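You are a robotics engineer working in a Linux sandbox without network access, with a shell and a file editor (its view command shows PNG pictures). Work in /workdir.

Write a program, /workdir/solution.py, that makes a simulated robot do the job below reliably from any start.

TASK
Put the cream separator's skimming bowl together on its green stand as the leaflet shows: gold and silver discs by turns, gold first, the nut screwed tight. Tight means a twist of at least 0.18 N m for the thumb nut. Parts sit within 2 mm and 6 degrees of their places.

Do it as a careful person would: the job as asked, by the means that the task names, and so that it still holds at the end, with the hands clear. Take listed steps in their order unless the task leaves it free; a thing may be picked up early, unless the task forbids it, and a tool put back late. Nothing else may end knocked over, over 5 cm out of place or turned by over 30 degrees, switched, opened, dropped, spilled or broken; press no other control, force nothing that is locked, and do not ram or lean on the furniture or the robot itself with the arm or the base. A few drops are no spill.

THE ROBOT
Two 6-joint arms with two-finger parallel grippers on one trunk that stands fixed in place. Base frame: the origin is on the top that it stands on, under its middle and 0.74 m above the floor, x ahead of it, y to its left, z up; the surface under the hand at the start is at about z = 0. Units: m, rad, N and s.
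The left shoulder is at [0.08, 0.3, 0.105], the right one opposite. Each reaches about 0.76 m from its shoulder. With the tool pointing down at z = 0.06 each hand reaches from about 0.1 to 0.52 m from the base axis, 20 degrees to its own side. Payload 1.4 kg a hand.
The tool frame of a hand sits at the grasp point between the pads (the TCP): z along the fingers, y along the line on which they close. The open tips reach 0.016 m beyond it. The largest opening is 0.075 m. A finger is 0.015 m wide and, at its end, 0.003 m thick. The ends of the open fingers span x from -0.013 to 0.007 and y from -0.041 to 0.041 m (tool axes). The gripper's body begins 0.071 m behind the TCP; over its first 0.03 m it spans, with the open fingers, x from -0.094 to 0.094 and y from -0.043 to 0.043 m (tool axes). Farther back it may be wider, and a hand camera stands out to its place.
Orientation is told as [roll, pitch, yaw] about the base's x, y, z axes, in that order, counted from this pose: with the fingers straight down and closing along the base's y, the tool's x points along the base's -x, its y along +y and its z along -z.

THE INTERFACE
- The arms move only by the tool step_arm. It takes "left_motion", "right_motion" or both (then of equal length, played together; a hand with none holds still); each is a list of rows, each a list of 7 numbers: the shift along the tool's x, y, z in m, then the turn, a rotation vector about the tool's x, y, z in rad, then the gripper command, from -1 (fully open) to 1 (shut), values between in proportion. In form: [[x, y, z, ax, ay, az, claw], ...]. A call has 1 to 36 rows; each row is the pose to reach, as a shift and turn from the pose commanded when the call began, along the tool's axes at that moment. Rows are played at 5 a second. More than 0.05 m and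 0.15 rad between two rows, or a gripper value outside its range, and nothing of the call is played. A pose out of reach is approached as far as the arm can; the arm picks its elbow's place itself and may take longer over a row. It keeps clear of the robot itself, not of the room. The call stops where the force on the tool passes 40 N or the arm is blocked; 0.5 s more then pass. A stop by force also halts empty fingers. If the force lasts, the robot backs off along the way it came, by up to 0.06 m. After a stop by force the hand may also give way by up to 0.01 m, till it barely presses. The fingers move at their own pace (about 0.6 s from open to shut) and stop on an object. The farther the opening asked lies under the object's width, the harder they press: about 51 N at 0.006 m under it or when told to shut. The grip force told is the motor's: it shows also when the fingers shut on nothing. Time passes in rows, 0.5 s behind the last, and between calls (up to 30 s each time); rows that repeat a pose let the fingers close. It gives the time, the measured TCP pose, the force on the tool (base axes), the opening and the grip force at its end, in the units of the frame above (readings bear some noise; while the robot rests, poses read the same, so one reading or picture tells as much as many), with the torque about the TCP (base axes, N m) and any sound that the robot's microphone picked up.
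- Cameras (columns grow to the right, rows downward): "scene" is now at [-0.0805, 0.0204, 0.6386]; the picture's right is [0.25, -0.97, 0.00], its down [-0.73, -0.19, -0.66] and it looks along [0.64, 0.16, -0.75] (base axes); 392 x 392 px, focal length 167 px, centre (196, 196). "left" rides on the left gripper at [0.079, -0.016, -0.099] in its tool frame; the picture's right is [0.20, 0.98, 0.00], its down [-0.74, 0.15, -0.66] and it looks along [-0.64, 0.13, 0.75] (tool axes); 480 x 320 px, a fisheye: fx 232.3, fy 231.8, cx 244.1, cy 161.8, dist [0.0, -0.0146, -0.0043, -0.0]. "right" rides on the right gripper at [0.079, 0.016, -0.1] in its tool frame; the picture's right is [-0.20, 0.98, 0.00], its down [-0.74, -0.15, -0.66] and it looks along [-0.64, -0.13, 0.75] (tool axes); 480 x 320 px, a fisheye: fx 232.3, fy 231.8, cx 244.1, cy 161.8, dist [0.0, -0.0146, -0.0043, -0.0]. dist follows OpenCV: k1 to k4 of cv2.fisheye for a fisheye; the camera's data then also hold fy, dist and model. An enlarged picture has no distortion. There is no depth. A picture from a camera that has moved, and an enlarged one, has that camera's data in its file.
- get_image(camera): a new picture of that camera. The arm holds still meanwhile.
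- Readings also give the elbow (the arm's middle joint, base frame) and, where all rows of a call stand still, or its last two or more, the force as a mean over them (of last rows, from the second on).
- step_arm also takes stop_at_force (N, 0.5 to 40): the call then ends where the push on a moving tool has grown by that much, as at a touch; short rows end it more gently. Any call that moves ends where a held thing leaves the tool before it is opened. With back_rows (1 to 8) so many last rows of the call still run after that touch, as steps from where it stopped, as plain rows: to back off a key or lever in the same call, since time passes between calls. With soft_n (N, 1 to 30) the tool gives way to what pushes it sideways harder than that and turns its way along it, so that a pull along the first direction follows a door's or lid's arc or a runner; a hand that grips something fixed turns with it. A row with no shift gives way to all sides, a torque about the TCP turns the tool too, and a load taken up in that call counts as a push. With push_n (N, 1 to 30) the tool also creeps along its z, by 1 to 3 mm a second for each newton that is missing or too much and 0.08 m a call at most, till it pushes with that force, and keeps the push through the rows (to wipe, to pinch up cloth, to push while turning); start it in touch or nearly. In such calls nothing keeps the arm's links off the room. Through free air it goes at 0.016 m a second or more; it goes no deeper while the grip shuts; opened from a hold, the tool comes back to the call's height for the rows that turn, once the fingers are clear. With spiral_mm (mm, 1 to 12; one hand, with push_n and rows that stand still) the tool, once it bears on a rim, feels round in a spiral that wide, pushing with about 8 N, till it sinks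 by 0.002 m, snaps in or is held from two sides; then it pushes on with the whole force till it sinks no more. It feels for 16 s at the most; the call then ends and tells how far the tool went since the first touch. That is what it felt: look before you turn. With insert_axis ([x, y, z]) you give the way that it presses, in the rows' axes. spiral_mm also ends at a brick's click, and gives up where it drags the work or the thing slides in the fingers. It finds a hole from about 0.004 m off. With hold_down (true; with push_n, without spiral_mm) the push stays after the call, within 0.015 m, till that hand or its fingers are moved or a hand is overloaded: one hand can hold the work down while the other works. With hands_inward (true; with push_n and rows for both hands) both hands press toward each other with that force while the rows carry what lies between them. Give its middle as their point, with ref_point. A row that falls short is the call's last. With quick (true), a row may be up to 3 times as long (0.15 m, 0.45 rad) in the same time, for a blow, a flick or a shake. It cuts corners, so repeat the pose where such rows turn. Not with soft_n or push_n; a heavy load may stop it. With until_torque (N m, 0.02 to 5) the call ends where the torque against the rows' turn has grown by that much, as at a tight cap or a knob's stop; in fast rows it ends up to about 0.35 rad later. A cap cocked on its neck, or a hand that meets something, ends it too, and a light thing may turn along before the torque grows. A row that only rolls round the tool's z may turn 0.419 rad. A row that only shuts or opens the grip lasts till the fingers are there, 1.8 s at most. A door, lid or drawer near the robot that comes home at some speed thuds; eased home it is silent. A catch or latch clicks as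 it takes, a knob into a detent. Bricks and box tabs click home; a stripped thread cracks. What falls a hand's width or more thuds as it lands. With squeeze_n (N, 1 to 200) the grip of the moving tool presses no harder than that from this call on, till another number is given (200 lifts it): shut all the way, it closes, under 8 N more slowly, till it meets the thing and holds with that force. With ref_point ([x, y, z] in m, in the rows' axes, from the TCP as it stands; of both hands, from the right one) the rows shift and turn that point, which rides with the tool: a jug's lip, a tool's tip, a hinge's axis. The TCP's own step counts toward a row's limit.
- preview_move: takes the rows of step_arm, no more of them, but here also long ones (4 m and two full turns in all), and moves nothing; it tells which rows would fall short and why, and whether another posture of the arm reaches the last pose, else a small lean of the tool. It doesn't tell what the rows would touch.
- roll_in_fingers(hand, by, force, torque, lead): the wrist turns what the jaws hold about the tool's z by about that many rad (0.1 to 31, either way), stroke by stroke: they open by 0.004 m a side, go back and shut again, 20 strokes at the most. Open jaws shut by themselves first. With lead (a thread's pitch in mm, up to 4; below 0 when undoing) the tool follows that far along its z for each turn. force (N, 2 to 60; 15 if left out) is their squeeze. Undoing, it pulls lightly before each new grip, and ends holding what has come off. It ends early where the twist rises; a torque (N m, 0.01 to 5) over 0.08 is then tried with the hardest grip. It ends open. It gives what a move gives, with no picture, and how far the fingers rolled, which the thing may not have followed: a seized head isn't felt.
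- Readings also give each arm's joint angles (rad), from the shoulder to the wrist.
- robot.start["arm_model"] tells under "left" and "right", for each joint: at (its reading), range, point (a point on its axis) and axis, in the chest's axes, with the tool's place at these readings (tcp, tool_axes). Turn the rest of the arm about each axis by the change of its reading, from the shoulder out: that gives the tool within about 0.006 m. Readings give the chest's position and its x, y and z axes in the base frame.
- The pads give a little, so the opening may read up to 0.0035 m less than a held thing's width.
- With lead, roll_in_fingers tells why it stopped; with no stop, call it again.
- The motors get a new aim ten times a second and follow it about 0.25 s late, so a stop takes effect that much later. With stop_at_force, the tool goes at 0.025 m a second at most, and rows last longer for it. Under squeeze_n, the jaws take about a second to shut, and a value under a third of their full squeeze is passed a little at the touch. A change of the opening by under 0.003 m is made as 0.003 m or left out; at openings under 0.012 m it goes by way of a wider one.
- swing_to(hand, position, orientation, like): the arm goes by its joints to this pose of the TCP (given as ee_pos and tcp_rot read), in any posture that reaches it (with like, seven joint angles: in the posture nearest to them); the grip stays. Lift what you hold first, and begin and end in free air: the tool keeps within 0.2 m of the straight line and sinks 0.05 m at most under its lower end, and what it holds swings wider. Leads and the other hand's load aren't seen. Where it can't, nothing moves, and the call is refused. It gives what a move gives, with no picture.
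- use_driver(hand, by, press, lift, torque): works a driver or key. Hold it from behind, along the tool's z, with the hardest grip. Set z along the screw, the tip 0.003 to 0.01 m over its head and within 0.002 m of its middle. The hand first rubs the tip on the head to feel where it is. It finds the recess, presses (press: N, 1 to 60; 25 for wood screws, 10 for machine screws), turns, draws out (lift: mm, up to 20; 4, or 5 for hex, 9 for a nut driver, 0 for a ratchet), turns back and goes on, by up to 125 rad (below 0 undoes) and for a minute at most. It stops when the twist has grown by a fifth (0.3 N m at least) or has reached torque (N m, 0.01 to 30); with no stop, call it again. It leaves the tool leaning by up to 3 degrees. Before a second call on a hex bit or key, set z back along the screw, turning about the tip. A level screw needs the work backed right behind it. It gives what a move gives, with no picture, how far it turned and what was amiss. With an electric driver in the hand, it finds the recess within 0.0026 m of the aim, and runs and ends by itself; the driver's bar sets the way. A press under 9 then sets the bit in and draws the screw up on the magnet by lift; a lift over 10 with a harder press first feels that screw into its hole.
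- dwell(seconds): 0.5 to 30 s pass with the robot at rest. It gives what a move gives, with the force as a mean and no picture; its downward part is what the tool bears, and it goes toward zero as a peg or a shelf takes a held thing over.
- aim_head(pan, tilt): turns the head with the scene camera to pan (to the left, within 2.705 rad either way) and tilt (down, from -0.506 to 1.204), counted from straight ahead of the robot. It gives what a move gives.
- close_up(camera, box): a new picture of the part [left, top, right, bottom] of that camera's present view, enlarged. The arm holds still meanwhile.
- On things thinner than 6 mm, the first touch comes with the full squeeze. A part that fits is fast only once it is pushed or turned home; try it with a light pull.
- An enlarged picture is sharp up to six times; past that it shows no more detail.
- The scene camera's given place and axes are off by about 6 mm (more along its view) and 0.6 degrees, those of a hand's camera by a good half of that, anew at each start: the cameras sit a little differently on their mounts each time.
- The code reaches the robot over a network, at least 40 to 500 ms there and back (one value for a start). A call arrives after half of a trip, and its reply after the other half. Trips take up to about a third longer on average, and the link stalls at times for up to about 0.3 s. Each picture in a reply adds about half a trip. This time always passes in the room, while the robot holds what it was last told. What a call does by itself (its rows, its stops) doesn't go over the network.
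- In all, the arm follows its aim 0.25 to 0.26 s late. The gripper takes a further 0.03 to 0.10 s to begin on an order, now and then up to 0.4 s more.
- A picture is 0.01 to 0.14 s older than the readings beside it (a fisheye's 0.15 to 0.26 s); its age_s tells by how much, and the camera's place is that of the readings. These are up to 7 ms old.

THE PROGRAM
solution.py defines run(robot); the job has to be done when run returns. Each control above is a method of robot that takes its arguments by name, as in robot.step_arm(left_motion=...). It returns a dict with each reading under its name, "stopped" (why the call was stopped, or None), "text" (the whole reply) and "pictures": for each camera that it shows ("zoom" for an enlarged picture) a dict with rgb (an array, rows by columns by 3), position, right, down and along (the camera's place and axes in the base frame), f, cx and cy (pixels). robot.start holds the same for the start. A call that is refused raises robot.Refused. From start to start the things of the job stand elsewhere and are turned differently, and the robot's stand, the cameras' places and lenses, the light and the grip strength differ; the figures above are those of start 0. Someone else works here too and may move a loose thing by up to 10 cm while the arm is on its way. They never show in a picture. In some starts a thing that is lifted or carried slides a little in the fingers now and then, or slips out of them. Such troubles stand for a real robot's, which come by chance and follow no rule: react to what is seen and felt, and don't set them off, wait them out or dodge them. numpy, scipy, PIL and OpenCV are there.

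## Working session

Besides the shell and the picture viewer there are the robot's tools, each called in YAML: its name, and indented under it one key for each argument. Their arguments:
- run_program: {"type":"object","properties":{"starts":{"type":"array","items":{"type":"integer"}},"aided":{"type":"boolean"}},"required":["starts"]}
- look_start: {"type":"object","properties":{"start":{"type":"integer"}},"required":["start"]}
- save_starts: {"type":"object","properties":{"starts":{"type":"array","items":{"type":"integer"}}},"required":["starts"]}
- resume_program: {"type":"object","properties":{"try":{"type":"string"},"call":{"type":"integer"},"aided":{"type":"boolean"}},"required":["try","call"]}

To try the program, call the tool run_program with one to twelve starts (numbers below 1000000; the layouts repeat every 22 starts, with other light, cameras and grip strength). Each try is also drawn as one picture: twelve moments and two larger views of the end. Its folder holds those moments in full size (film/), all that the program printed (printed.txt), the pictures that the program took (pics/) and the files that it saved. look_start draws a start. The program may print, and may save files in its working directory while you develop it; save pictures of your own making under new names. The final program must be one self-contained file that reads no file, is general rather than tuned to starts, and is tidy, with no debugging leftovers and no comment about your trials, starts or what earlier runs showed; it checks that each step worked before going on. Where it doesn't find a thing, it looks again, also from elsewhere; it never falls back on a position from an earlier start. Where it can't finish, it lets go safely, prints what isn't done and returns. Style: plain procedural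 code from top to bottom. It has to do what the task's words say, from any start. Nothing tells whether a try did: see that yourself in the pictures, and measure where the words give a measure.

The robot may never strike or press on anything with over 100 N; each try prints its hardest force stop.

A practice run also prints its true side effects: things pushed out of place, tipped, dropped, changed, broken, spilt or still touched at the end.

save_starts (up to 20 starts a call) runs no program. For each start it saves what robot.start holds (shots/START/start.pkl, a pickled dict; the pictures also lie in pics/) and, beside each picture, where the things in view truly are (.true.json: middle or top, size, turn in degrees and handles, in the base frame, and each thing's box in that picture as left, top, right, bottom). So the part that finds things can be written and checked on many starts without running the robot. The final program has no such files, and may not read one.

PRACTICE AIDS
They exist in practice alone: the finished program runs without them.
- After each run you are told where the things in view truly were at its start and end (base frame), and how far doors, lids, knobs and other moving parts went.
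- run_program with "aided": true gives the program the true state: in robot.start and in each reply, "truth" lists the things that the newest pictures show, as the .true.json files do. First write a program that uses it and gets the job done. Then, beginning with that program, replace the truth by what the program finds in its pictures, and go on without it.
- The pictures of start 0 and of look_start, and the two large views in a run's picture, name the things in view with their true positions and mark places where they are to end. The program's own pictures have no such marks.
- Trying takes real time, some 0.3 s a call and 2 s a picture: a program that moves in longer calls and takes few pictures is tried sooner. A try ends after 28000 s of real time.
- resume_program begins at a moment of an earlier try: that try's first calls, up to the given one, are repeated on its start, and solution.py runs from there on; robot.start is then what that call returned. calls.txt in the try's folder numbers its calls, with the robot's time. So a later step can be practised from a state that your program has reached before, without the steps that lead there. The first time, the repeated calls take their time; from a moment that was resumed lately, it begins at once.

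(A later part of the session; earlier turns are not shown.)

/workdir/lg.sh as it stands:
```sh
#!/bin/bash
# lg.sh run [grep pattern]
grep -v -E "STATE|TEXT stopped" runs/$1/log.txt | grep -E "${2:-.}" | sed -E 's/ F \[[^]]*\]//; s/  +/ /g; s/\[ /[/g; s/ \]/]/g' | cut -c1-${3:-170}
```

run_program:
  starts: [50,54,55,57]
  aided: true

```text
start 50: the program ran to its end; ended at 547 s after 209 calls; force stops 0; side effects: none; picture: runs/024_start50/film.png
truly, at the start (base frame, m): bowl stand middle [0.415, 0.027, 0.061], turned -73.0 degrees; rubber ring middle [0.269, -0.223, 0.02], turned -86.0 degrees; distributor middle [0.358, -0.224, 0.037], turned 2.0 degrees; studded disc middle [0.287, 0.303, 0.026], turned -90.0 degrees; plain disc middle [0.377, 0.213, 0.026], turned -50.0 degrees; studded disc middle [0.467, 0.213, 0.026], turned -10.0 degrees; plain disc middle [0.287, 0.213, 0.026], turned 30.0 degrees; studded disc middle [0.228, -0.088, 0.013], turned 91.0 degrees; plain disc middle [0.467, 0.303, 0.026], turned 110.0 degrees; studded disc middle [0.377, 0.303, 0.026], turned 150.0 degrees; plain disc middle [0.313, -0.131, 0.016], turned -4.0 degrees; dividing disc middle [0.394, -0.113, 0.023], turned -9.0 degrees; bowl hood middle [0.487, -0.275, 0.042], turned 33.0 degrees; thumb nut middle [0.315, -0.297, 0.015], turned -75.0 degrees; disc board middle [0.377, 0.258, 0.019], turned -90.0 degrees; hood board middle [0.359, -0.212, 0.019], turned -86.0 degrees
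truly, at the end (base frame, m): bowl stand middle [0.416, 0.027, 0.061], turned -72.0 degrees; rubber ring middle [0.416, 0.027, 0.039], turned -63.0 degrees; distributor middle [0.416, 0.027, 0.07], turned 27.0 degrees; studded disc middle [0.416, 0.026, 0.052], turned -156.0 degrees; plain disc middle [0.437, 0.087, 0.02], turned 177.0 degrees; studded disc middle [0.204, 0.037, 0.018], turned -175.0 degrees; plain disc middle [0.416, 0.026, 0.055], turned -7.0 degrees; studded disc middle [0.228, -0.088, 0.013], turned 90.0 degrees; plain disc middle [0.497, 0.179, 0.014], turned -7.0 degrees; studded disc middle [0.223, 0.044, 0.008], turned -157.0 degrees; plain disc middle [0.312, -0.132, 0.016], turned -4.0 degrees; dividing disc middle [0.394, -0.113, 0.023], turned -9.0 degrees; bowl hood middle [0.487, -0.275, 0.042], turned 33.0 degrees; thumb nut middle [0.315, -0.298, 0.015], turned -75.0 degrees; green t-shirt middle [0.442, 0.518, 0.038], its own corners (two of the hem, then the upper outer ends) [[0.372, 0.519, 0.006], [0.429, 0.518, 0.005], [0.469, 0.424, 0.005], [0.382, 0.6, 0.009]], the middle of its top edge [0.534, 0.512, 0.006], 21% lying open; wash pan middle [0.435, 0.515, 0.038], turned -90.0 degrees
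Trying again: let fall on purpose
Trying again: let fall on purpose
Trying again: let fall on purpose
Trying again: let fall on purpose
Trying again: the disc is not between the fingers
Stopped: end of the experiment. Not done: disc, disc, disc, disc, disc, disc, divider, hood, nut

start 54: the program ran to its end; ended at 439 s after 154 calls; force stops 0; side effects: none; picture: runs/024_start54/film.png
truly, at the start (base frame, m): bowl stand middle [0.413, 0.052, 0.061], turned 70.0 degrees; rubber ring middle [0.257, -0.207, 0.02], turned -87.0 degrees; distributor middle [0.352, -0.202, 0.037], turned -87.0 degrees; studded disc middle [0.268, 0.298, 0.026], turned -87.0 degrees; plain disc middle [0.363, 0.212, 0.026], turned -47.0 degrees; studded disc middle [0.453, 0.217, 0.026], turned -7.0 degrees; plain disc middle [0.273, 0.208, 0.026], turned 33.0 degrees; studded disc middle [0.196, -0.086, 0.012], turned 112.0 degrees; plain disc middle [0.448, 0.307, 0.026], turned 113.0 degrees; studded disc middle [0.358, 0.302, 0.026], turned 153.0 degrees; plain disc middle [0.299, -0.102, 0.016], turned -23.0 degrees; dividing disc middle [0.417, -0.168, 0.023], turned 92.0 degrees; bowl hood middle [0.406, -0.303, 0.042], turned -119.0 degrees; thumb nut middle [0.321, -0.285, 0.015], turned -87.0 degrees; disc board middle [0.361, 0.257, 0.019], turned -87.0 degrees; hood board middle [0.346, -0.198, 0.019], turned -87.0 degrees
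truly, at the end (base frame, m): bowl stand middle [0.413, 0.052, 0.061], turned 70.0 degrees; rubber ring middle [0.414, 0.053, 0.039], turned -115.0 degrees; studded disc middle [0.268, 0.298, 0.026], turned -87.0 degrees; plain disc middle [0.363, 0.212, 0.026], turned -47.0 degrees; studded disc middle [0.453, 0.217, 0.026], turned -7.0 degrees; plain disc middle [0.273, 0.208, 0.026], turned 33.0 degrees; studded disc middle [0.196, -0.086, 0.012], turned 112.0 degrees; plain disc middle [0.448, 0.307, 0.026], turned 113.0 degrees; studded disc middle [0.358, 0.302, 0.026], turned 153.0 degrees; plain disc middle [0.299, -0.102, 0.016], turned -23.0 degrees; dividing disc middle [0.417, -0.168, 0.023], turned 92.0 degrees; bowl hood middle [0.413, 0.052, 0.075], turned -172.0 degrees; thumb nut middle [0.321, -0.285, 0.015], turned -87.0 degrees; green t-shirt middle [0.442, 0.518, 0.038], its own corners (two of the hem, then the upper outer ends) [[0.372, 0.519, 0.006], [0.429, 0.518, 0.005], [0.469, 0.424, 0.005], [0.382, 0.6, 0.009]], the middle of its top edge [0.534, 0.512, 0.006], 21% lying open; wash pan middle [0.435, 0.515, 0.038], turned -90.0 degrees; disc board middle [0.361, 0.257, 0.019], turned -87.0 degrees
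Trying again: let fall on purpose
Trying again: let fall on purpose
Trying again: let fall on purpose
Stopped: end of the experiment. Not done: disc, disc, disc, disc, disc, disc, disc, disc, divider, nut

start 55: the program ran to its end; ended at 703 s after 266 calls; force stops 0; side effects: none; picture: runs/024_start55/film.png
truly, at the start (base frame, m): bowl stand middle [0.407, 0.027, 0.061], turned 81.0 degrees; rubber ring middle [0.287, -0.214, 0.02], turned -90.0 degrees; distributor middle [0.382, -0.214, 0.037], turned -90.0 degrees; studded disc middle [0.268, 0.309, 0.026], turned -91.0 degrees; plain disc middle [0.357, 0.217, 0.026], turned -51.0 degrees; studded disc middle [0.447, 0.216, 0.026], turned -11.0 degrees; plain disc middle [0.267, 0.219, 0.026], turned 29.0 degrees; studded disc middle [0.287, -0.124, 0.026], turned 70.0 degrees; plain disc middle [0.448, 0.306, 0.026], turned 109.0 degrees; studded disc middle [0.358, 0.307, 0.026], turned 149.0 degrees; plain disc middle [0.377, -0.124, 0.026], turned -170.0 degrees; dividing disc middle [0.467, -0.124, 0.033], turned -90.0 degrees; bowl hood middle [0.487, -0.309, 0.042], turned 133.0 degrees; thumb nut middle [0.319, -0.298, 0.015], turned 80.0 degrees; disc board middle [0.358, 0.262, 0.019], turned -91.0 degrees; hood board middle [0.377, -0.21, 0.019], turned -90.0 degrees
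truly, at the end (base frame, m): bowl stand middle [0.407, 0.027, 0.061], turned 81.0 degrees; rubber ring middle [0.407, 0.027, 0.039], turned -63.0 degrees; distributor middle [0.407, 0.026, 0.07], turned -125.0 degrees; studded disc middle [0.341, 0.163, 0.014], turned -90.0 degrees; plain disc middle [0.357, 0.217, 0.028], turned -47.0 degrees; studded disc middle [0.433, 0.131, 0.008], turned 2.0 degrees; plain disc middle [0.408, 0.027, 0.055], turned -17.0 degrees; studded disc middle [0.408, 0.026, 0.059], turned 59.0 degrees; plain disc middle [0.426, 0.09, 0.02], turned -111.0 degrees; studded disc middle [0.407, 0.026, 0.052], turned 109.0 degrees; plain disc middle [0.269, 0.413, 0.008], turned -111.0 degrees; dividing disc middle [0.468, -0.124, 0.033], turned -88.0 degrees; bowl hood middle [0.487, -0.309, 0.042], turned 133.0 degrees; thumb nut middle [0.319, -0.298, 0.015], turned 80.0 degrees; green t-shirt middle [0.442, 0.518, 0.038], its own corners (two of the hem, then the upper outer ends) [[0.372, 0.519, 0.006], [0.429, 0.518, 0.005], [0.47, 0.424, 0.005], [0.382, 0.6, 0.009]], the middle of its top edge [0.534, 0.512, 0.006], 21% lying open; wash pan middle [0.435, 0.515, 0.038], turned -90.0 degrees
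Trying again: the distributor is not where it was
Trying again: let fall on purpose
Trying again: let fall on purpose
Trying again: let fall on purpose
Trying again: let fall on purpose
Trying again: let fall on purpose
Trying again: stopped in row 8 (left hand): the held thing left the tool; the commanded pose is now the measured one
Trying again: let fall on purpose
Stopped: end of the experiment. Not done: disc, disc, disc, disc, disc, divider, hood, nut

start 57: the program ran to its end; ended at 1458 s after 385 calls; force stops 0; side effects: none; picture: runs/024_start57/film.png
truly, at the start (base frame, m): bowl stand middle [0.413, 0.029, 0.061], turned 113.0 degrees; rubber ring middle [0.287, -0.214, 0.02], turned -90.0 degrees; distributor middle [0.382, -0.214, 0.037], turned -90.0 degrees; studded disc middle [0.276, 0.302, 0.026], turned -93.0 degrees; plain disc middle [0.362, 0.208, 0.026], turned -53.0 degrees; studded disc middle [0.452, 0.204, 0.026], turned -13.0 degrees; plain disc middle [0.272, 0.212, 0.026], turned 27.0 degrees; studded disc middle [0.266, -0.066, 0.012], turned -70.0 degrees; plain disc middle [0.5, 0.304, 0.016], turned 173.0 degrees; studded disc middle [0.366, 0.298, 0.026], turned 147.0 degrees; plain disc middle [0.377, -0.124, 0.026], turned -170.0 degrees; dividing disc middle [0.467, -0.124, 0.033], turned -90.0 degrees; bowl hood middle [0.521, -0.236, 0.04], turned -28.0 degrees; thumb nut middle [0.376, -0.286, 0.015], turned -160.0 degrees; disc board middle [0.364, 0.253, 0.019], turned -93.0 degrees; hood board middle [0.377, -0.21, 0.019], turned -90.0 degrees
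truly, at the end (base frame, m): bowl stand middle [0.413, 0.029, 0.061], turned 113.0 degrees; rubber ring middle [0.413, 0.029, 0.039], turned -63.0 degrees; distributor middle [0.414, 0.03, 0.07], turned -72.0 degrees; studded disc middle [0.276, 0.302, 0.026], turned -93.0 degrees; plain disc middle [0.362, 0.208, 0.026], turned -53.0 degrees; studded disc middle [0.452, 0.204, 0.026], turned -13.0 degrees; plain disc middle [0.272, 0.212, 0.026], turned 27.0 degrees; studded disc middle [0.266, -0.066, 0.012], turned -70.0 degrees; plain disc middle [0.5, 0.304, 0.016], turned 173.0 degrees; studded disc middle [0.366, 0.298, 0.026], turned 147.0 degrees; plain disc middle [0.377, -0.124, 0.026], turned -170.0 degrees; dividing disc middle [0.467, -0.124, 0.033], turned -90.0 degrees; bowl hood middle [0.521, -0.236, 0.04], turned -28.0 degrees; thumb nut middle [0.376, -0.286, 0.015], turned -160.0 degrees; green t-shirt middle [0.442, 0.518, 0.038], its own corners (two of the hem, then the upper outer ends) [[0.372, 0.519, 0.006], [0.429, 0.518, 0.005], [0.469, 0.424, 0.005], [0.382, 0.6, 0.009]], the middle of its top edge [0.534, 0.512, 0.006], 21% lying open; wash pan middle [0.435, 0.515, 0.038], turned -90.0 degrees
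Trying again: let fall on purpose
Trying again: the hood is not where it was
Trying again: the hood is not where it was
Trying again: the hood is not where it was
Trying again: the hood is not where it was
Trying again: there is no room to grip the hood
Trying again: the hood is not where it was
Trying again: the hood is not where it was
Trying again: the hood is not where it was
Stopped: the hood does not go on. Not done: hood, nut, disc, disc, disc, disc, disc, disc, disc, disc, divider
```

```bash
cd /workdir && cp tmp/final_v1.py solution.py; for s in 50 54 55 57; do echo == $s; ./lg.sh 024_start$s "SABOT|TRUTH|FALLEN|TROUBLE|PART|REACH|Trace" 210 | sed -E 's/ w[0-9.]+ g[0-9]+ lag \[[^]]*\]//; s/np.float64//g' | grep -v "FALLEN \[\]" | grep -v "TRUTH \[\]" | grep -v "on purpose"; done
```

```text
== 50
[15 24.1] PART L kind ring None foot [264.9 -221.5 17.] tilt 0.0 grip [-58.5 45. 0.5 29.6] merit 3.3
[34 78.3] PART L kind distributor None foot [352.5 -222.6 8.] tilt 0.0 grip [-60.8 40. 18. 0.] merit 1.8
[43 113.4] SABOTAGE 80 [259. 40. 36.]
[56 128.9] TRUTH [('distributor', [0.251, 0.047, 0.016], 104)]
[56 128.9] FALLEN [('distributor', [0.246, 0.046, 0.017], 105, 0.74)]
[56 128.9] PART L kind distributor None foot [273.8 45.5 24.] tilt 104.8 grip [0. -114.8 10.3 0.] merit 0.2
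[85 215.5] PART L kind disc gold foot [371.1 301.2 18.] tilt 0.0 grip [0.2 25. -7.5 0.] merit 2.1
[96 250.7] SABOTAGE 108 [260. 40. 94.]
[109 265.9] TRUTH [('studded disc', [0.224, 0.046, 0.008], 179)]
[109 265.9] FALLEN [('disc', [0.219, 0.045, 0.008], 179, 0.9)]
[109 265.9] PART L kind disc gold foot [460.2 211.6 18.] tilt 0.0 grip [-12.5 25. -7.5 0.] merit 2.1
[119 322.5] SABOTAGE 108 [260. 40. 93.]
[132 338.0] TRUTH [('studded disc', [0.204, 0.037, 0.018], 26), ('studded disc', [0.223, 0.044, 0.008], 180)]
[132 338.0] FALLEN [('disc', [0.203, 0.036, 0.013], 154, 0.87)]
[132 338.0] PART L kind disc gold foot [282. 301.2 18.] tilt 0.0 grip [30.3 25. -7.5 0.] merit 2.0
[147 391.8] PART L kind disc silver foot [460.9 301.4 18.] tilt 0.0 grip [0.2 25. -7.5 0.] merit 2.1
[155 411.3] SABOTAGE over [409. 32. 146.]
[167 423.1] TRUTH [('studded disc', [0.204, 0.037, 0.018], 26), ('plain disc', [0.415, 0.028, 0.11], 55), ('studded disc', [0.223, 0.044, 0.008], 180)]
[167 423.1] FALLEN [('disc', [0.203, 0.036, 0.013], 154, 0.87), ('disc', [0.487, 0.021, 0.024], 125, 0.62)]
[167 423.1] PART L kind disc silver foot [371.7 211.7 18.] tilt 0.0 grip [-15.8 25. -7.5 0.] merit 2.1
[177 471.7] TROUBLE L text the disc is not between the fingers
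[189 483.3] TRUTH [('plain disc', [0.437, 0.087, 0.02], 180), ('studded disc', [0.204, 0.037, 0.018], 26), ('studded disc', [0.223, 0.044, 0.008], 180)]
[189 483.3] FALLEN [('disc', [0.432, 0.086, 0.018], 178, 0.78), ('disc', [0.203, 0.036, 0.013], 154, 0.87)]
[189 483.3] PART L kind disc silver foot [282.3 211.6 18.] tilt 0.0 grip [-1.7 25. -7.5 0.] merit 2.0
== 54
[15 28.4] PART L kind ring None foot [250.2 -204.3 17.] tilt 0.0 grip [-69.3 45. 0.5 29.6] merit 3.3
[25 76.7] SABOTAGE drop [345. -83. 145.]
[35 87.7] TRUTH [('rubber ring', [0.344, -0.091, 0.024], 36)]
[35 87.7] FALLEN [('ring', [0.332, -0.091, 0.024], 36, 0.75)]
[35 87.7] PART R kind ring None foot [332.4 -92.2 22.3] tilt 35.8 grip [77.3 45. 0.5 29.6] merit 3.2
[58 166.1] PART R kind distributor None foot [342.9 -199.6 8.] tilt 0.0 grip [19.5 30. 18. 0.] merit 2.0
[65 182.1] SABOTAGE lift [348. -200. 76.]
[77 193.7] PART L kind distributor None foot [345.8 -199.9 8.] tilt 0.0 grip [-60.2 35. 18. 0.] merit 1.9
[93 262.2] PART R kind hood None foot [394.7 -297.8 8.] tilt 0.0 grip [0.4 30. 14. 0.] merit 2.0
[103 308.8] SABOTAGE 80 [221. 38. 46.]
[115 321.5] TRUTH [('bowl hood', [0.248, 0.023, 0.03], 117)]
[115 321.5] FALLEN [('hood', [0.242, 0.019, 0.03], 116, 0.74)]
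[115 321.5] PART L kind hood None foot [218.7 38. 44.8] tilt 115.6 grip [-38.8 145.6 9.9 0.] merit 1.4
== 55
[15 24.2] PART L kind ring None foot [285.3 -223.7 17.] tilt 0.0 grip [-66.7 45. 0.5 -29.6] merit 3.3
[36 85.2] PART L kind distributor None foot [381.9 -223.7 8.] tilt 0.0 grip [-58.4 40. 18. 0.] merit 1.8
[38 89.8] TROUBLE L text the distributor is not where it was
[48 102.5] PART R kind distributor None foot [393.2 -314.6 8.] tilt 0.0 grip [-2.5 30. 18. 0.] merit 2.0
[58 153.1] SABOTAGE drop [407. -145. 154.]
[68 161.2] TRUTH [('distributor', [0.445, -0.161, 0.024], 104)]
[68 161.2] FALLEN [('distributor', [0.444, -0.169, 0.025], 104, 0.76)]
[68 161.2] PART L kind distributor None foot [420.1 -154.4 31.9] tilt 104.3 grip [-31.6 144.3 3.7 0.] merit -0.9
[97 253.3] PART R kind disc gold foot [283.9 -131.9 18.] tilt 0.0 grip [36.9 25. -7.5 0.] merit 2.0
[105 272.4] SABOTAGE drop [355. -48. 161.]
[117 288.1] PART L kind disc gold foot [442.8 212.5 18.] tilt 0.0 grip [-12.9 25. -7.5 0.] merit 2.1
[125 334.8] SABOTAGE drop [431. 115. 159.]
[137 348.6] PART L kind disc gold foot [352.5 303.7 18.] tilt 0.0 grip [0.7 25. -7.5 0.] merit 2.1
[154 406.1] PART L kind disc silver foot [375.7 -131.9 18.] tilt 0.0 grip [-53.8 25. -7.5 0.] merit 2.1
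[162 424.1] SABOTAGE over [398. 28. 146.]
[174 436.1] TRUTH [('plain disc', [0.405, 0.028, 0.11], 57)]
[174 436.1] FALLEN [('disc', [0.499, 0.033, 0.024], 106, 0.59)]
[174 436.1] PART L kind disc silver foot [352.8 213.6 18.] tilt 0.0 grip [-16.4 25. -7.5 0.] merit 2.1
[181 480.2] SABOTAGE lift [360. 212. 65.]
[193 490.0] TRUTH [('plain disc', [0.405, 0.028, 0.11], 57)]
[193 490.0] FALLEN [('disc', [0.499, 0.032, 0.024], 106, 0.57)]
[193 490.0] PART L kind disc silver foot [443.8 302.9 18.] tilt 0.0 grip [10.4 25. -7.5 0.] merit 2.0
[203 541.3] TROUBLE L text stopped in row 8 (left hand): the held thing left the tool; the commanded pose is now the measured one
[215 555.6] TRUTH [('plain disc', [0.426, 0.09, 0.02], 180), ('plain disc', [0.269, 0.413, 0.008], 180)]
[215 555.6] FALLEN [('disc', [0.262, 0.409, 0.008], 179, 0.82), ('disc', [0.425, 0.085, 0.018], 179, 0.77)]
[215 555.6] PART L kind disc silver foot [262. 214.7 18.] tilt 0.0 grip [7.1 25. -7.5 0.] merit 2.0
[230 611.0] PART L kind disc gold foot [261.9 304.8 18.] tilt 0.0 grip [41.4 25. -7.5 0.] merit 2.0
[238 630.9] SABOTAGE drop [340. 163. 160.]
[248 638.2] TRUTH [('plain disc', [0.357, 0.217, 0.028], 31), ('plain disc', [0.426, 0.09, 0.02], 180), ('plain disc', [0.269, 0.413, 0.008], 180)]
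[248 638.2] FALLEN [('disc', [0.262, 0.409, 0.008], 179, 0.82), ('disc', [0.425, 0.085, 0.018], 179, 0.76), ('disc', [0.352, 0.213, 0.029], 32, 0.73)]
[248 638.2] PART R kind disc gold foot [337. -57.1 6.7] tilt 14.4 grip [51.2 25. -5. 0.] merit 1.8
== 57
[15 28.5] PART L kind ring None foot [269.2 -216.7 17.] tilt 0.0 grip [-68. 45. 0.5 29.6] merit 3.3
[25 77.1] SABOTAGE over [386. 33. 141.]
[29 83.7] PART L kind ring None foot [408.5 16.4 42.6] tilt 0.1 grip [-39.1 45. 0.5 -29.6] merit 3.3
[48 127.8] PART L kind distributor None foot [363.4 -216.1 8.] tilt 0.0 grip [-59.6 40. 18. 0.] merit 1.8
[90 264.6] TROUBLE text in find_parts: no hood is to be found
[115 362.1] TROUBLE text in find_parts: no hood is to be found
[125 408.7] PART R kind hood None foot [469.3 -165.2 40.] tilt 90.7 grip [58.2 130.7 7.3 0.] merit -5.7
[127 413.9] TROUBLE R text the hood is not where it was
[149 501.4] PART L kind hood None foot [346.9 111.6 42.8] tilt 100.3 grip [6.7 140.3 9. 0.] merit 1.1
[151 506.2] TROUBLE L text the hood is not where it was
[173 593.8] PART L kind hood None foot [475.3 157.3 38.5] tilt 88.0 grip [-99. 107.6 3.2 0.] merit -5.0
[175 601.0] TROUBLE L text the hood is not where it was
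[203 707.7] TROUBLE text in find_parts: no hood is to be found
[222 785.6] PART R kind hood None foot [348.2 113.4 41.4] tilt 99.9 grip [5.1 139.9 8.9 0.] merit 1.0
[224 792.2] TROUBLE R text the hood is not where it was
[254 911.4] PART L kind hood None foot [505.8 -504.4 38.5] tilt 101.9 grip 0 merit -inf
[254 911.4] TROUBLE L text there is no room to grip the hood
[279 1014.0] TROUBLE text in find_parts: no hood is to be found
[304 1116.7] TROUBLE text in find_parts: no hood is to be found
[323 1200.0] PART L kind hood None foot [474.3 160. 38.3] tilt 77.6 grip [-98.7 97.2 1.6 0.] merit -5.5
[325 1207.3] TROUBLE L text the hood is not where it was
[353 1323.5] TROUBLE text in find_parts: no hood is to be found
[363 1371.2] PART L kind hood None foot [474.9 208.8 39.5] tilt 90.1 grip [-82.4 130.1 7.2 0.] merit -4.4
[365 1377.6] TROUBLE L text the hood is not where it was
[378 1437.5] PART L kind hood None foot [471.2 208.1 39.5] tilt 90.1 grip [-82.6 130.1 7.2 0.] merit -5.8
[380 1443.9] TROUBLE L text the hood is not where it was
```

```bash
cd /workdir; ls; ls src tmp runs 2>/dev/null | head -150; wc -l src/* final.py solution.py
```

```text
__pycache__
build.py
cal1.py
cal2.py
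cal3.py
cal4.py
cal5.py
cal6.py
cal7.py
core.py
dev.py
devtools.py
final.py
kin.py
lagan.py
lg.sh
pics
runs
shots
show.py
solution.py
src
start0
tmp
tools_m.py
vis.py
runs:
002_start1
003_start1
004_start1
005_start0
005_start2
005_start3
005_start7
006_start2
008_start0
008_start2
009_start2
009_start4
010_start2
010_start7
011_start2
012_start2
012_start7
013_start1
013_start10
013_start11
013_start12
013_start15
013_start2
013_start4
013_start5
013_start6
013_start7
013_start8
013_start9
014_start12
014_start9
015_start2
016_start2
017_start1
017_start15
018_start2
019_start30
019_start34
020_start44
020_start53
021_start25
021_start40
021_start48
021_start51
022_start20
022_start21
022_start24
022_start27
023_start28
023_start32
023_start33
023_start35
024_start50
024_start54
024_start55
024_start57

src:
a_head.py
b_geom.py
c_vis.py
d_look.py
e_survey.py
f_plan.py
g_steps.py
h_run.py

tmp:
a.png
b.png
c.png
cands.pkl
cases.py
e1.py
e2.py
e3.py
e4.py
e5.py
ed.py
final_v1.py
fits.pkl
fits2.pkl
fits3.pkl
ho.py
ho2.py
mount.pkl
panos.pkl
pics.py
pl.py
r1.py
r2.py
r3.py
r4.py
r5.py
scenes.pkl
sol013.py
sol014.py
sol_dev.py
sol_fall.py
src_bak_282138
src_before_flow
src_v1
src_v2a
sv1.py
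sv2.py
sv3.py
t1.py
t2.py
t3.py
t4.py
t5.py
t6.py
t7.py
t8.py
t9.py
x.py
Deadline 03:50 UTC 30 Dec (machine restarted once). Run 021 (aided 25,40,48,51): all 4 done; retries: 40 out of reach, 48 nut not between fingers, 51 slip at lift
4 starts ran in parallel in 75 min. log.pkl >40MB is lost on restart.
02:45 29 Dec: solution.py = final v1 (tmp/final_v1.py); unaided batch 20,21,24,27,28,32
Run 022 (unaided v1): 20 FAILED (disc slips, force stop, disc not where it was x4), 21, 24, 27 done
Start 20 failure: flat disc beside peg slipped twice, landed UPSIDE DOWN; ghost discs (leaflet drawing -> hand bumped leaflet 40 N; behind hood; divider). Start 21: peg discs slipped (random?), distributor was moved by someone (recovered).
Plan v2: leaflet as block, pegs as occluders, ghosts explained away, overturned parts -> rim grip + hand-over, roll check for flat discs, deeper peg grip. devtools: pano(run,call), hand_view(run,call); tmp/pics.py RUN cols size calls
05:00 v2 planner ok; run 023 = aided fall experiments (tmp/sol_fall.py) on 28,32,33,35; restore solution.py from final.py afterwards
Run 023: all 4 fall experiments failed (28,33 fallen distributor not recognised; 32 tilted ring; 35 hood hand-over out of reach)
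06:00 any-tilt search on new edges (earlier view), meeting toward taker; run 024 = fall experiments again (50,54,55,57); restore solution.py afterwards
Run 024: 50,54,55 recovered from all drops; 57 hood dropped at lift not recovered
    80 src/a_head.py
   230 src/b_geom.py
   163 src/c_vis.py
   133 src/d_look.py
   278 src/e_survey.py
   200 src/f_plan.py
   293 src/g_steps.py
   150 src/h_run.py
  1510 final.py
  1313 solution.py
  4350 total
```

```bash
cd /workdir; cat src/a_head.py src/b_geom.py
```

```text
"""Puts the cream separator's skimming bowl together on its stand.

Every part is a body of revolution. Its profile is laid on the edges in the pictures: in the head's to learn what
lies where, in a hand's to bring the fingers to a part and the part onto the spindle.
"""
import itertools
from contextlib import suppress

import cv2
import numpy as np
from scipy.ndimage import maximum_filter
from scipy.optimize import least_squares
from scipy.spatial import ConvexHull
from scipy.spatial.transform import Rotation

UP = np.array([0.0, 0.0, 1.0])

# The leaflet's steps: the kind of part, a disc's metal, and the height of the part's seat over the table.
DISC_SEATS = 0.044 + 0.00345 * np.arange(9)
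STEPS = [("ring", None, 0.036), ("distributor", None, 0.041),
         *[("disc", metal, seat) for metal, seat in zip(("gold", "silver") * 4, DISC_SEATS)],
         ("divider", None, DISC_SEATS[8]), ("hood", None, 0.041), ("nut", None, 0.108)]

# Profiles from the foot upward: radius and height in mm, and how clearly that circle shows as an edge.
PROFILES = {
    "disc": [(27, 0, 1), (27, 2, 1), (15, 14, .5), (13.5, 14, .5), (13.5, 15.6, .7), (11, 15.6, 1), (11, 12, .4),
             (15, 12, .5), (27, 0, 0)],
    "divider": [(27, 0, 1), (27, 2, 1), (15, 14, .5), (13.5, 14, .5), (13.5, 30, 1), (11, 30, 1), (11, 12, .4),
                (15, 12, .5), (27, 0, 0)],
    "distributor": [(0, 0, 0), (24.5, 0, .5), (24.5, 1.5, 1), (13.2, 13.2, .7), (13.2, 14.8, .7), (10.5, 14.8, .7),
                    (10.5, 53.9, 1), (8.4, 57.9, 1), (6.4, 57.9, 1), (6.4, 5, 0), (0, 5, 0)],
    "hood": [(0, 0, 0), (31.5, 0, 1), (31.5, 38, 1), (17.5, 52, 1), (17.5, 66, 1), (16.5, 67, 1), (6.5, 67, 1),
             (6.5, 40, 0), (0, 40, 0)],
    "nut": [(0, 0, 0), (13.2, 0, .3), (14.7, 1.5, .5), (14.7, 12.4, .5), (13.2, 14, 1), (6.15, 14, 1), (6.15, 1, 0),
            (0, 1, 0)],
    "ring": [(28.1, 0, 1), (31.2, 0, 1), (32, .8, 1), (32, 4.2, 1), (31.2, 5, .5), (28.1, 5, .5), (27.3, 4.2, 1),
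             (27.3, .8, 1), (28.1, 0, 0)],
    "peg": [(0, 0, 0), (13, 0, 1), (13, 22, 1), (9.8, 22, .5), (9.8, 26, .3), (6.5, 30, 1), (0, 30, 0)],
    "stand": [(0, 31, 0), (36, 31, 1), (36, 44, 1), (33.2, 44, 1), (32.4, 36, .5), (26.4, 36, .5), (24.5, 41, 1),
              (5.95, 41, 1), (5.95, 107, .3), (5.95, 118.2, 0), (4.9, 121, 1), (0, 121, 0)],
}
SPINDLE_TOP = 0.121
THREAD_TOP = 0.118
THREAD_PITCH = 0.00175
BOARD_TOP = 0.008

# The arms: which side each stands on, the wrist in the tool's frame, and the joints' ranges.
SIDE = {"left": 1, "right": -1}
WRIST = np.array([-0.044, 0, -0.1663])
LOWEST = np.array([-2.5, -1.536, 0.4, -1.536, -1.536, -2.059])
HIGHEST = np.array([2.5, 2.059, 3.054, 1.536, 1.536, 2.059])
FINGERS_DOWN = np.diag([-1.0, 1.0, -1.0])
WIDEST = 0.075
TRAVEL_HEIGHT = 0.16

# The wrist's joints follow later than the others and are led by this part of a row. A fine move ends by turning the
# joints through their play, always the same way: by a short drop, and by these angles, which leave the tips in place.
WRIST_LEAD = np.array([0, 0, 0, 0.45, 0.45, 0.45])
PLAY = np.array([0.012, 0, 0, 0, 0.035, 0.035])

# How far the joints come to rest short of their aim: as a rule, and at the most under a load.
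USUAL_LAG = np.array([0.001, 0, 0, -0.009, 0.007, 0.007])
MOST_LAG = np.array([0.025, 0.025, 0.03, 0.07, 0.03, 0.025])

# A finger in the tool's frame (mm): the outline of its tip as x, thickness, z, and its sections as z, x from, x to,
# thickness. The corner is the point of the tip that is lowest when the tool leans outward.
FINGERTIP = np.array([(-19.46, 0, 0), (-5.95, 0, 15.28), (-4.79, 0, 16), (5, 0, 16), (6.07, 1.87, 15.67),
                      (5.9, 2.82, 14.99), (5.7, 7.37, -10)])
FINGER = np.array([(16, -5, 6, 2.8), (8, -13, 6, 4.2), (0, -19.5, 6, 5.6), (-10, -28, 6, 8), (-20, -37, 6, 12),
                   (-30, -46, 6, 16), (-44, -58, 6, 22), (-58, -70, 6, 27)])
CORNER = np.array([0.0055, 0.0, 0.016])


class Trouble(Exception):
    """A step has not gone as it should; the text tells how."""


def require(condition, otherwise):
    if not condition:
        raise Trouble(otherwise)


# ---------------------------------------------------------------- geometry

def unit(v):
    return v / np.linalg.norm(v, axis=-1, keepdims=True)


def turn(rotvec):
    return Rotation.from_rotvec(rotvec).as_matrix()


def turn_about(index, angle):
    """A turn about the x, y or z axis."""
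    axes = np.eye(3)
    i, j = (index + 1) % 3, (index + 2) % 3
    axes[i, i] = axes[j, j] = np.cos(angle)
    axes[j, i], axes[i, j] = np.sin(angle), -np.sin(angle)
    return axes


def frame_about(axis, toward):
    """Axes whose z is axis and whose x points as nearly as possible along toward."""
    y = unit(np.cross(axis, toward))
    return np.column_stack([np.cross(y, axis), y, axis])


def make_pose(place, axes):
    pose = np.eye(4)
    pose[:3, :3], pose[:3, 3] = axes, place
    return pose


def shifted(pose, shift):
    return make_pose(pose[:3, 3] + shift, pose[:3, :3])


def step_between(start, end):
    """The shift and the turn from one pose to another, along the first one's axes."""
    step = np.linalg.inv(start) @ end
    return np.r_[step[:3, 3], Rotation.from_matrix(step[:3, :3]).as_rotvec()]


def carried(pose, points):
    return points @ pose[:3, :3].T + pose[:3, 3]


def make_body(kind, foot, axis=UP):
    return {"kind": kind, "shape": PROFILES[kind], "foot": np.array(foot, float), "axis": axis}


def moved(pose, body):
    return dict(body, foot=carried(pose, body["foot"]), axis=pose[:3, :3] @ body["axis"])


def tilt_of(body):
    return np.arccos(np.clip(body["axis"][2], -1, 1))


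def is_fallen(body):
    return tilt_of(body) > 0.4


def leaning(axis, tilt, count):
    """So many directions all round that lean from this axis by the tilt; only one where they all are the same."""
    angles = np.arange(count if np.sin(tilt) > 0.01 else 1) * 2 * np.pi / count
    return [frame_about(axis, [1, 0.01, 0]) @ turn_about(2, angle) @ turn_about(1, tilt) @ UP for angle in angles]


def surface_points(body, count=12):
    """Points on the circles of the body's profile."""
    angles = np.arange(count) * 2 * np.pi / count
    points = [(r * np.cos(a), r * np.sin(a), z) for r, z, weight in body["shape"] if weight > 0 for a in angles]
    return np.array(points) * 1e-3 @ frame_about(body["axis"], [1, 0.01, 0]).T + body["foot"]


# ---------------------------------------------------------------- the arms

def joints_for(hand, pose):
    """The six joint angles that put the tool at this pose; not numbers where it is too far away."""
    wrist = carried(pose, WRIST) - [0.06, 0.3 * SIDE[hand], 0.105]
    base = np.arctan2(wrist[1], wrist[0])
    axes = turn_about(2, -base) @ pose[:3, :3]
    pitch = np.arctan2(axes[0, 2], axes[2, 2]) % (2 * np.pi)
    far, high = np.hypot(wrist[0], wrist[1]) - 0.074 * np.sin(pitch) - 0.02, wrist[2] - 0.074 * np.cos(pitch)
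    cos = (far ** 2 + high ** 2 - 0.264 ** 2 - 0.2522 ** 2) / (2 * 0.264 * 0.2522)
    bend = np.arccos(cos) if abs(cos) <= 1 else np.nan
    shoulder = np.arctan2(far, high) - np.arctan2(0.2522 * np.sin(bend), 0.264 + 0.2522 * cos)
    return np.array([base, shoulder, bend + 0.24, pitch - shoulder - bend - 0.24, -np.arcsin(axes[1, 2]),
                     np.arctan2(axes[1, 0], axes[1, 1])])


def pose_at(hand, joints):
    base, shoulder, elbow, wrist, side, roll = joints
    angles = np.array([shoulder, shoulder + elbow - 0.24, shoulder + elbow + wrist])
    far, high = 0.02 + np.sin(angles) @ [0.264, 0.2522, 0.074], np.cos(angles) @ [0.264, 0.2522, 0.074]
    axes = turn_about(2, base) @ turn_about(1, angles[2]) @ turn_about(0, side) @ turn_about(2, roll)
    return make_pose([0.06 + far * np.cos(base), 0.3 * SIDE[hand] + far * np.sin(base), 0.105 + high] - axes @ WRIST, axes)


def tool_axes(yaw, lean):
    """The fingers leaning away from the camera's side, and closing along a level line."""
    return turn_about(2, yaw) @ turn_about(1, -lean) @ FINGERS_DOWN


def outward_yaw(arm, place):
    return np.arctan2(place[1] - 0.3 * SIDE[arm["hand"]], place[0] - 0.06)


def motor_joints(arm, pose):
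    return joints_for(arm["hand"], pose) - arm["offsets"]


def tool_pose(arm):
    """Where the tool is: the motors' reading, corrected by what the hand's camera has shown of their error."""
    return pose_at(arm["hand"], arm["joints"] + arm["offsets"])


def joint_room(arm, pose):
    """How far the joints stay from their ends, and the camera from the arms' bases; below zero out of reach."""
    joints, camera = motor_joints(arm, pose), carried(pose, arm["mount"][:3, 3])
    apart = np.linalg.norm([camera[0] - 0.06, abs(camera[1]) - 0.3, max(0.0, camera[2] - 0.13)])
    return min(np.nan_to_num(np.minimum(joints - LOWEST, HIGHEST - joints), nan=-1.0).min(), 5 * (apart - 0.11))


def read_pose(reply, hand):
    return make_pose(reply[hand + "_ee_pos"], Rotation.from_euler("xyz", reply[hand + "_tcp_rot"]).as_matrix() @ FINGERS_DOWN)


def camera_pose(picture):
    return make_pose(picture["position"], np.column_stack([picture["right"], picture["down"], picture["along"]]))


def make_arm(robot, hand):
    pose, picture = read_pose(robot.start, hand), robot.start["pictures"][hand]
    mount = np.linalg.inv(pose) @ camera_pose(picture)
    return {"hand": hand, "joints": joints_for(hand, pose), "aim": pose, "offsets": np.zeros(6), "sightings": [],
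            "given_mount": mount, "mount": mount, "lens": (picture["f"], np.array([picture["cx"], picture["cy"]])),
            "lag": USUAL_LAG, "settled": False, "stand": None, "held": None,
            "opening": WIDEST, "width": robot.start[hand + "_gripper_width"], "force": 0.0, "torque": 0.0}


def small_steps(hand, path, stride):
    """The path through these joint angles, cut into steps that the tool can take in one row."""
    steps = [path[0]]
    for start, end in zip(path, path[1:]):
        for count in range(1, 100):
            leg = np.linspace(start, end, count + 1)
            sizes = np.array([step_between(pose_at(hand, a), pose_at(hand, b)) for a, b in zip(leg, leg[1:])])
            if np.linalg.norm(sizes[:, :3], axis=1).max() < stride and np.linalg.norm(sizes[:, 3:], axis=1).max() < 3 * stride:
                break
        steps += list(leg[1:])
    return np.array(steps)


def play_rows(robot, arm, path, **options):
    """Aims the motors at these joint angles, one after the other; tells whether a stop on torque ended that."""
    hand, arm["settled"] = arm["hand"], False
    for first in range(0, len(path), 36):
        poses = [pose_at(hand, joints) for joints in path[first:first + 36]]
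        rows = [[*step_between(arm["aim"], pose), 1 - 2 * arm["opening"] / WIDEST] for pose in poses]
        try:
            reply = robot.step_arm(**{hand + "_motion": rows}, **options)
        except robot.Refused as refusal:
            raise Trouble(str(refusal)) from refusal
        arm["aim"], arm["joints"] = poses[-1], joints_for(hand, read_pose(reply, hand))
        arm["width"], arm["force"] = reply[hand + "_gripper_width"], reply[hand + "_gripper_force"]
        arm["torque"] = reply[hand + "_wrist_torque"][2]
        if reply["stopped"] or "out of reach" in reply["text"]:
            arm["aim"] = read_pose(reply, hand)
            require("torque grew" in str(reply["stopped"]), reply["stopped"] or "a pose was out of reach")
            return True
    return False


def move_joints(robot, arm, goals, stride=0.04, **options):
    require(np.isfinite(goals).all(), "a pose was out of reach")
    path = small_steps(arm["hand"], [joints_for(arm["hand"], arm["aim"])] + [goal + arm["lag"] for goal in goals], stride)
    path = np.vstack([path, path[-1], path[-1]])
    path[1:-1] += WRIST_LEAD * (path[2:] - path[:-2]) / 2
    return play_rows(robot, arm, small_steps(arm["hand"], path[:-1], 0.147 if "quick" in options else 0.049)[1:], **options)


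def move(robot, arm, poses, stride=0.04, **options):
    return move_joints(robot, arm, [motor_joints(arm, pose) for pose in poses], stride, **options)


def settle_at(robot, arm, goal, through=()):
    """Comes to rest at the goal, with every joint at the same end of its play as always."""
    above = motor_joints(arm, shifted(goal, 0.007 * UP)) - PLAY
    move_joints(robot, arm, [motor_joints(arm, pose) for pose in through] + [above, above] + [motor_joints(arm, goal)] * 2)
    arm["settled"] = True


def set_fingers(robot, arm, opening, **options):
    arm["opening"] = opening
    play_rows(robot, arm, [joints_for(arm["hand"], arm["aim"])], **options)


def upright_line(start, end, step):
    """Poses that go straight up or down to the end from the start's height."""
    count = int(abs(end[2, 3] - start[2, 3]) / step) + 1
    return [shifted(end, UP * (start[2, 3] - end[2, 3]) * (1 - (k + 1) / count)) for k in range(count)]


def raised(arm, pose, height=TRAVEL_HEIGHT):
    """The pose lifted to this height, leaning outward as far as it takes to reach it."""
    across = unit(np.cross(pose[:3, 3] - [0.06, 0.3 * SIDE[arm["hand"]], 0], UP))
    poses = [make_pose([*pose[:2, 3], max(height, pose[2, 3])], turn(across * lean) @ pose[:3, :3]) for lean in np.arange(0, 1, 0.03)]
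    return max(poses, key=lambda high: min(joint_room(arm, high), joint_room(arm, shifted(high, 0.008 * UP)), 0.04))


def travel(robot, arm, goal, height=TRAVEL_HEIGHT):
    """Goes to the goal over the top of everything on the table."""
    here, arm["lag"] = tool_pose(arm), USUAL_LAG
    poses = [raised(arm, here, height)] if here[2, 3] < height - 0.01 else []
    poses += [raised(arm, goal, height)] if goal[2, 3] < height - 0.01 else []
    settle_at(robot, arm, goal, poses)


def rise(robot, arm, by):
    here = tool_pose(arm)
    move(robot, arm, [raised(arm, here, pose[2, 3]) for pose in upright_line(here, shifted(here, UP * by), 0.014)])


def park(robot, arm):
    """Takes the arm aside, out of the head's view and of the other arm's way."""
    rest = make_pose([0.24, 0.5 * SIDE[arm["hand"]], 0.2], tool_axes(0.85 * SIDE[arm["hand"]], 0.2))
    if np.linalg.norm(tool_pose(arm)[:3, 3] - rest[:3, 3]) > 0.04:
        travel(robot, arm, raised(arm, rest))
```

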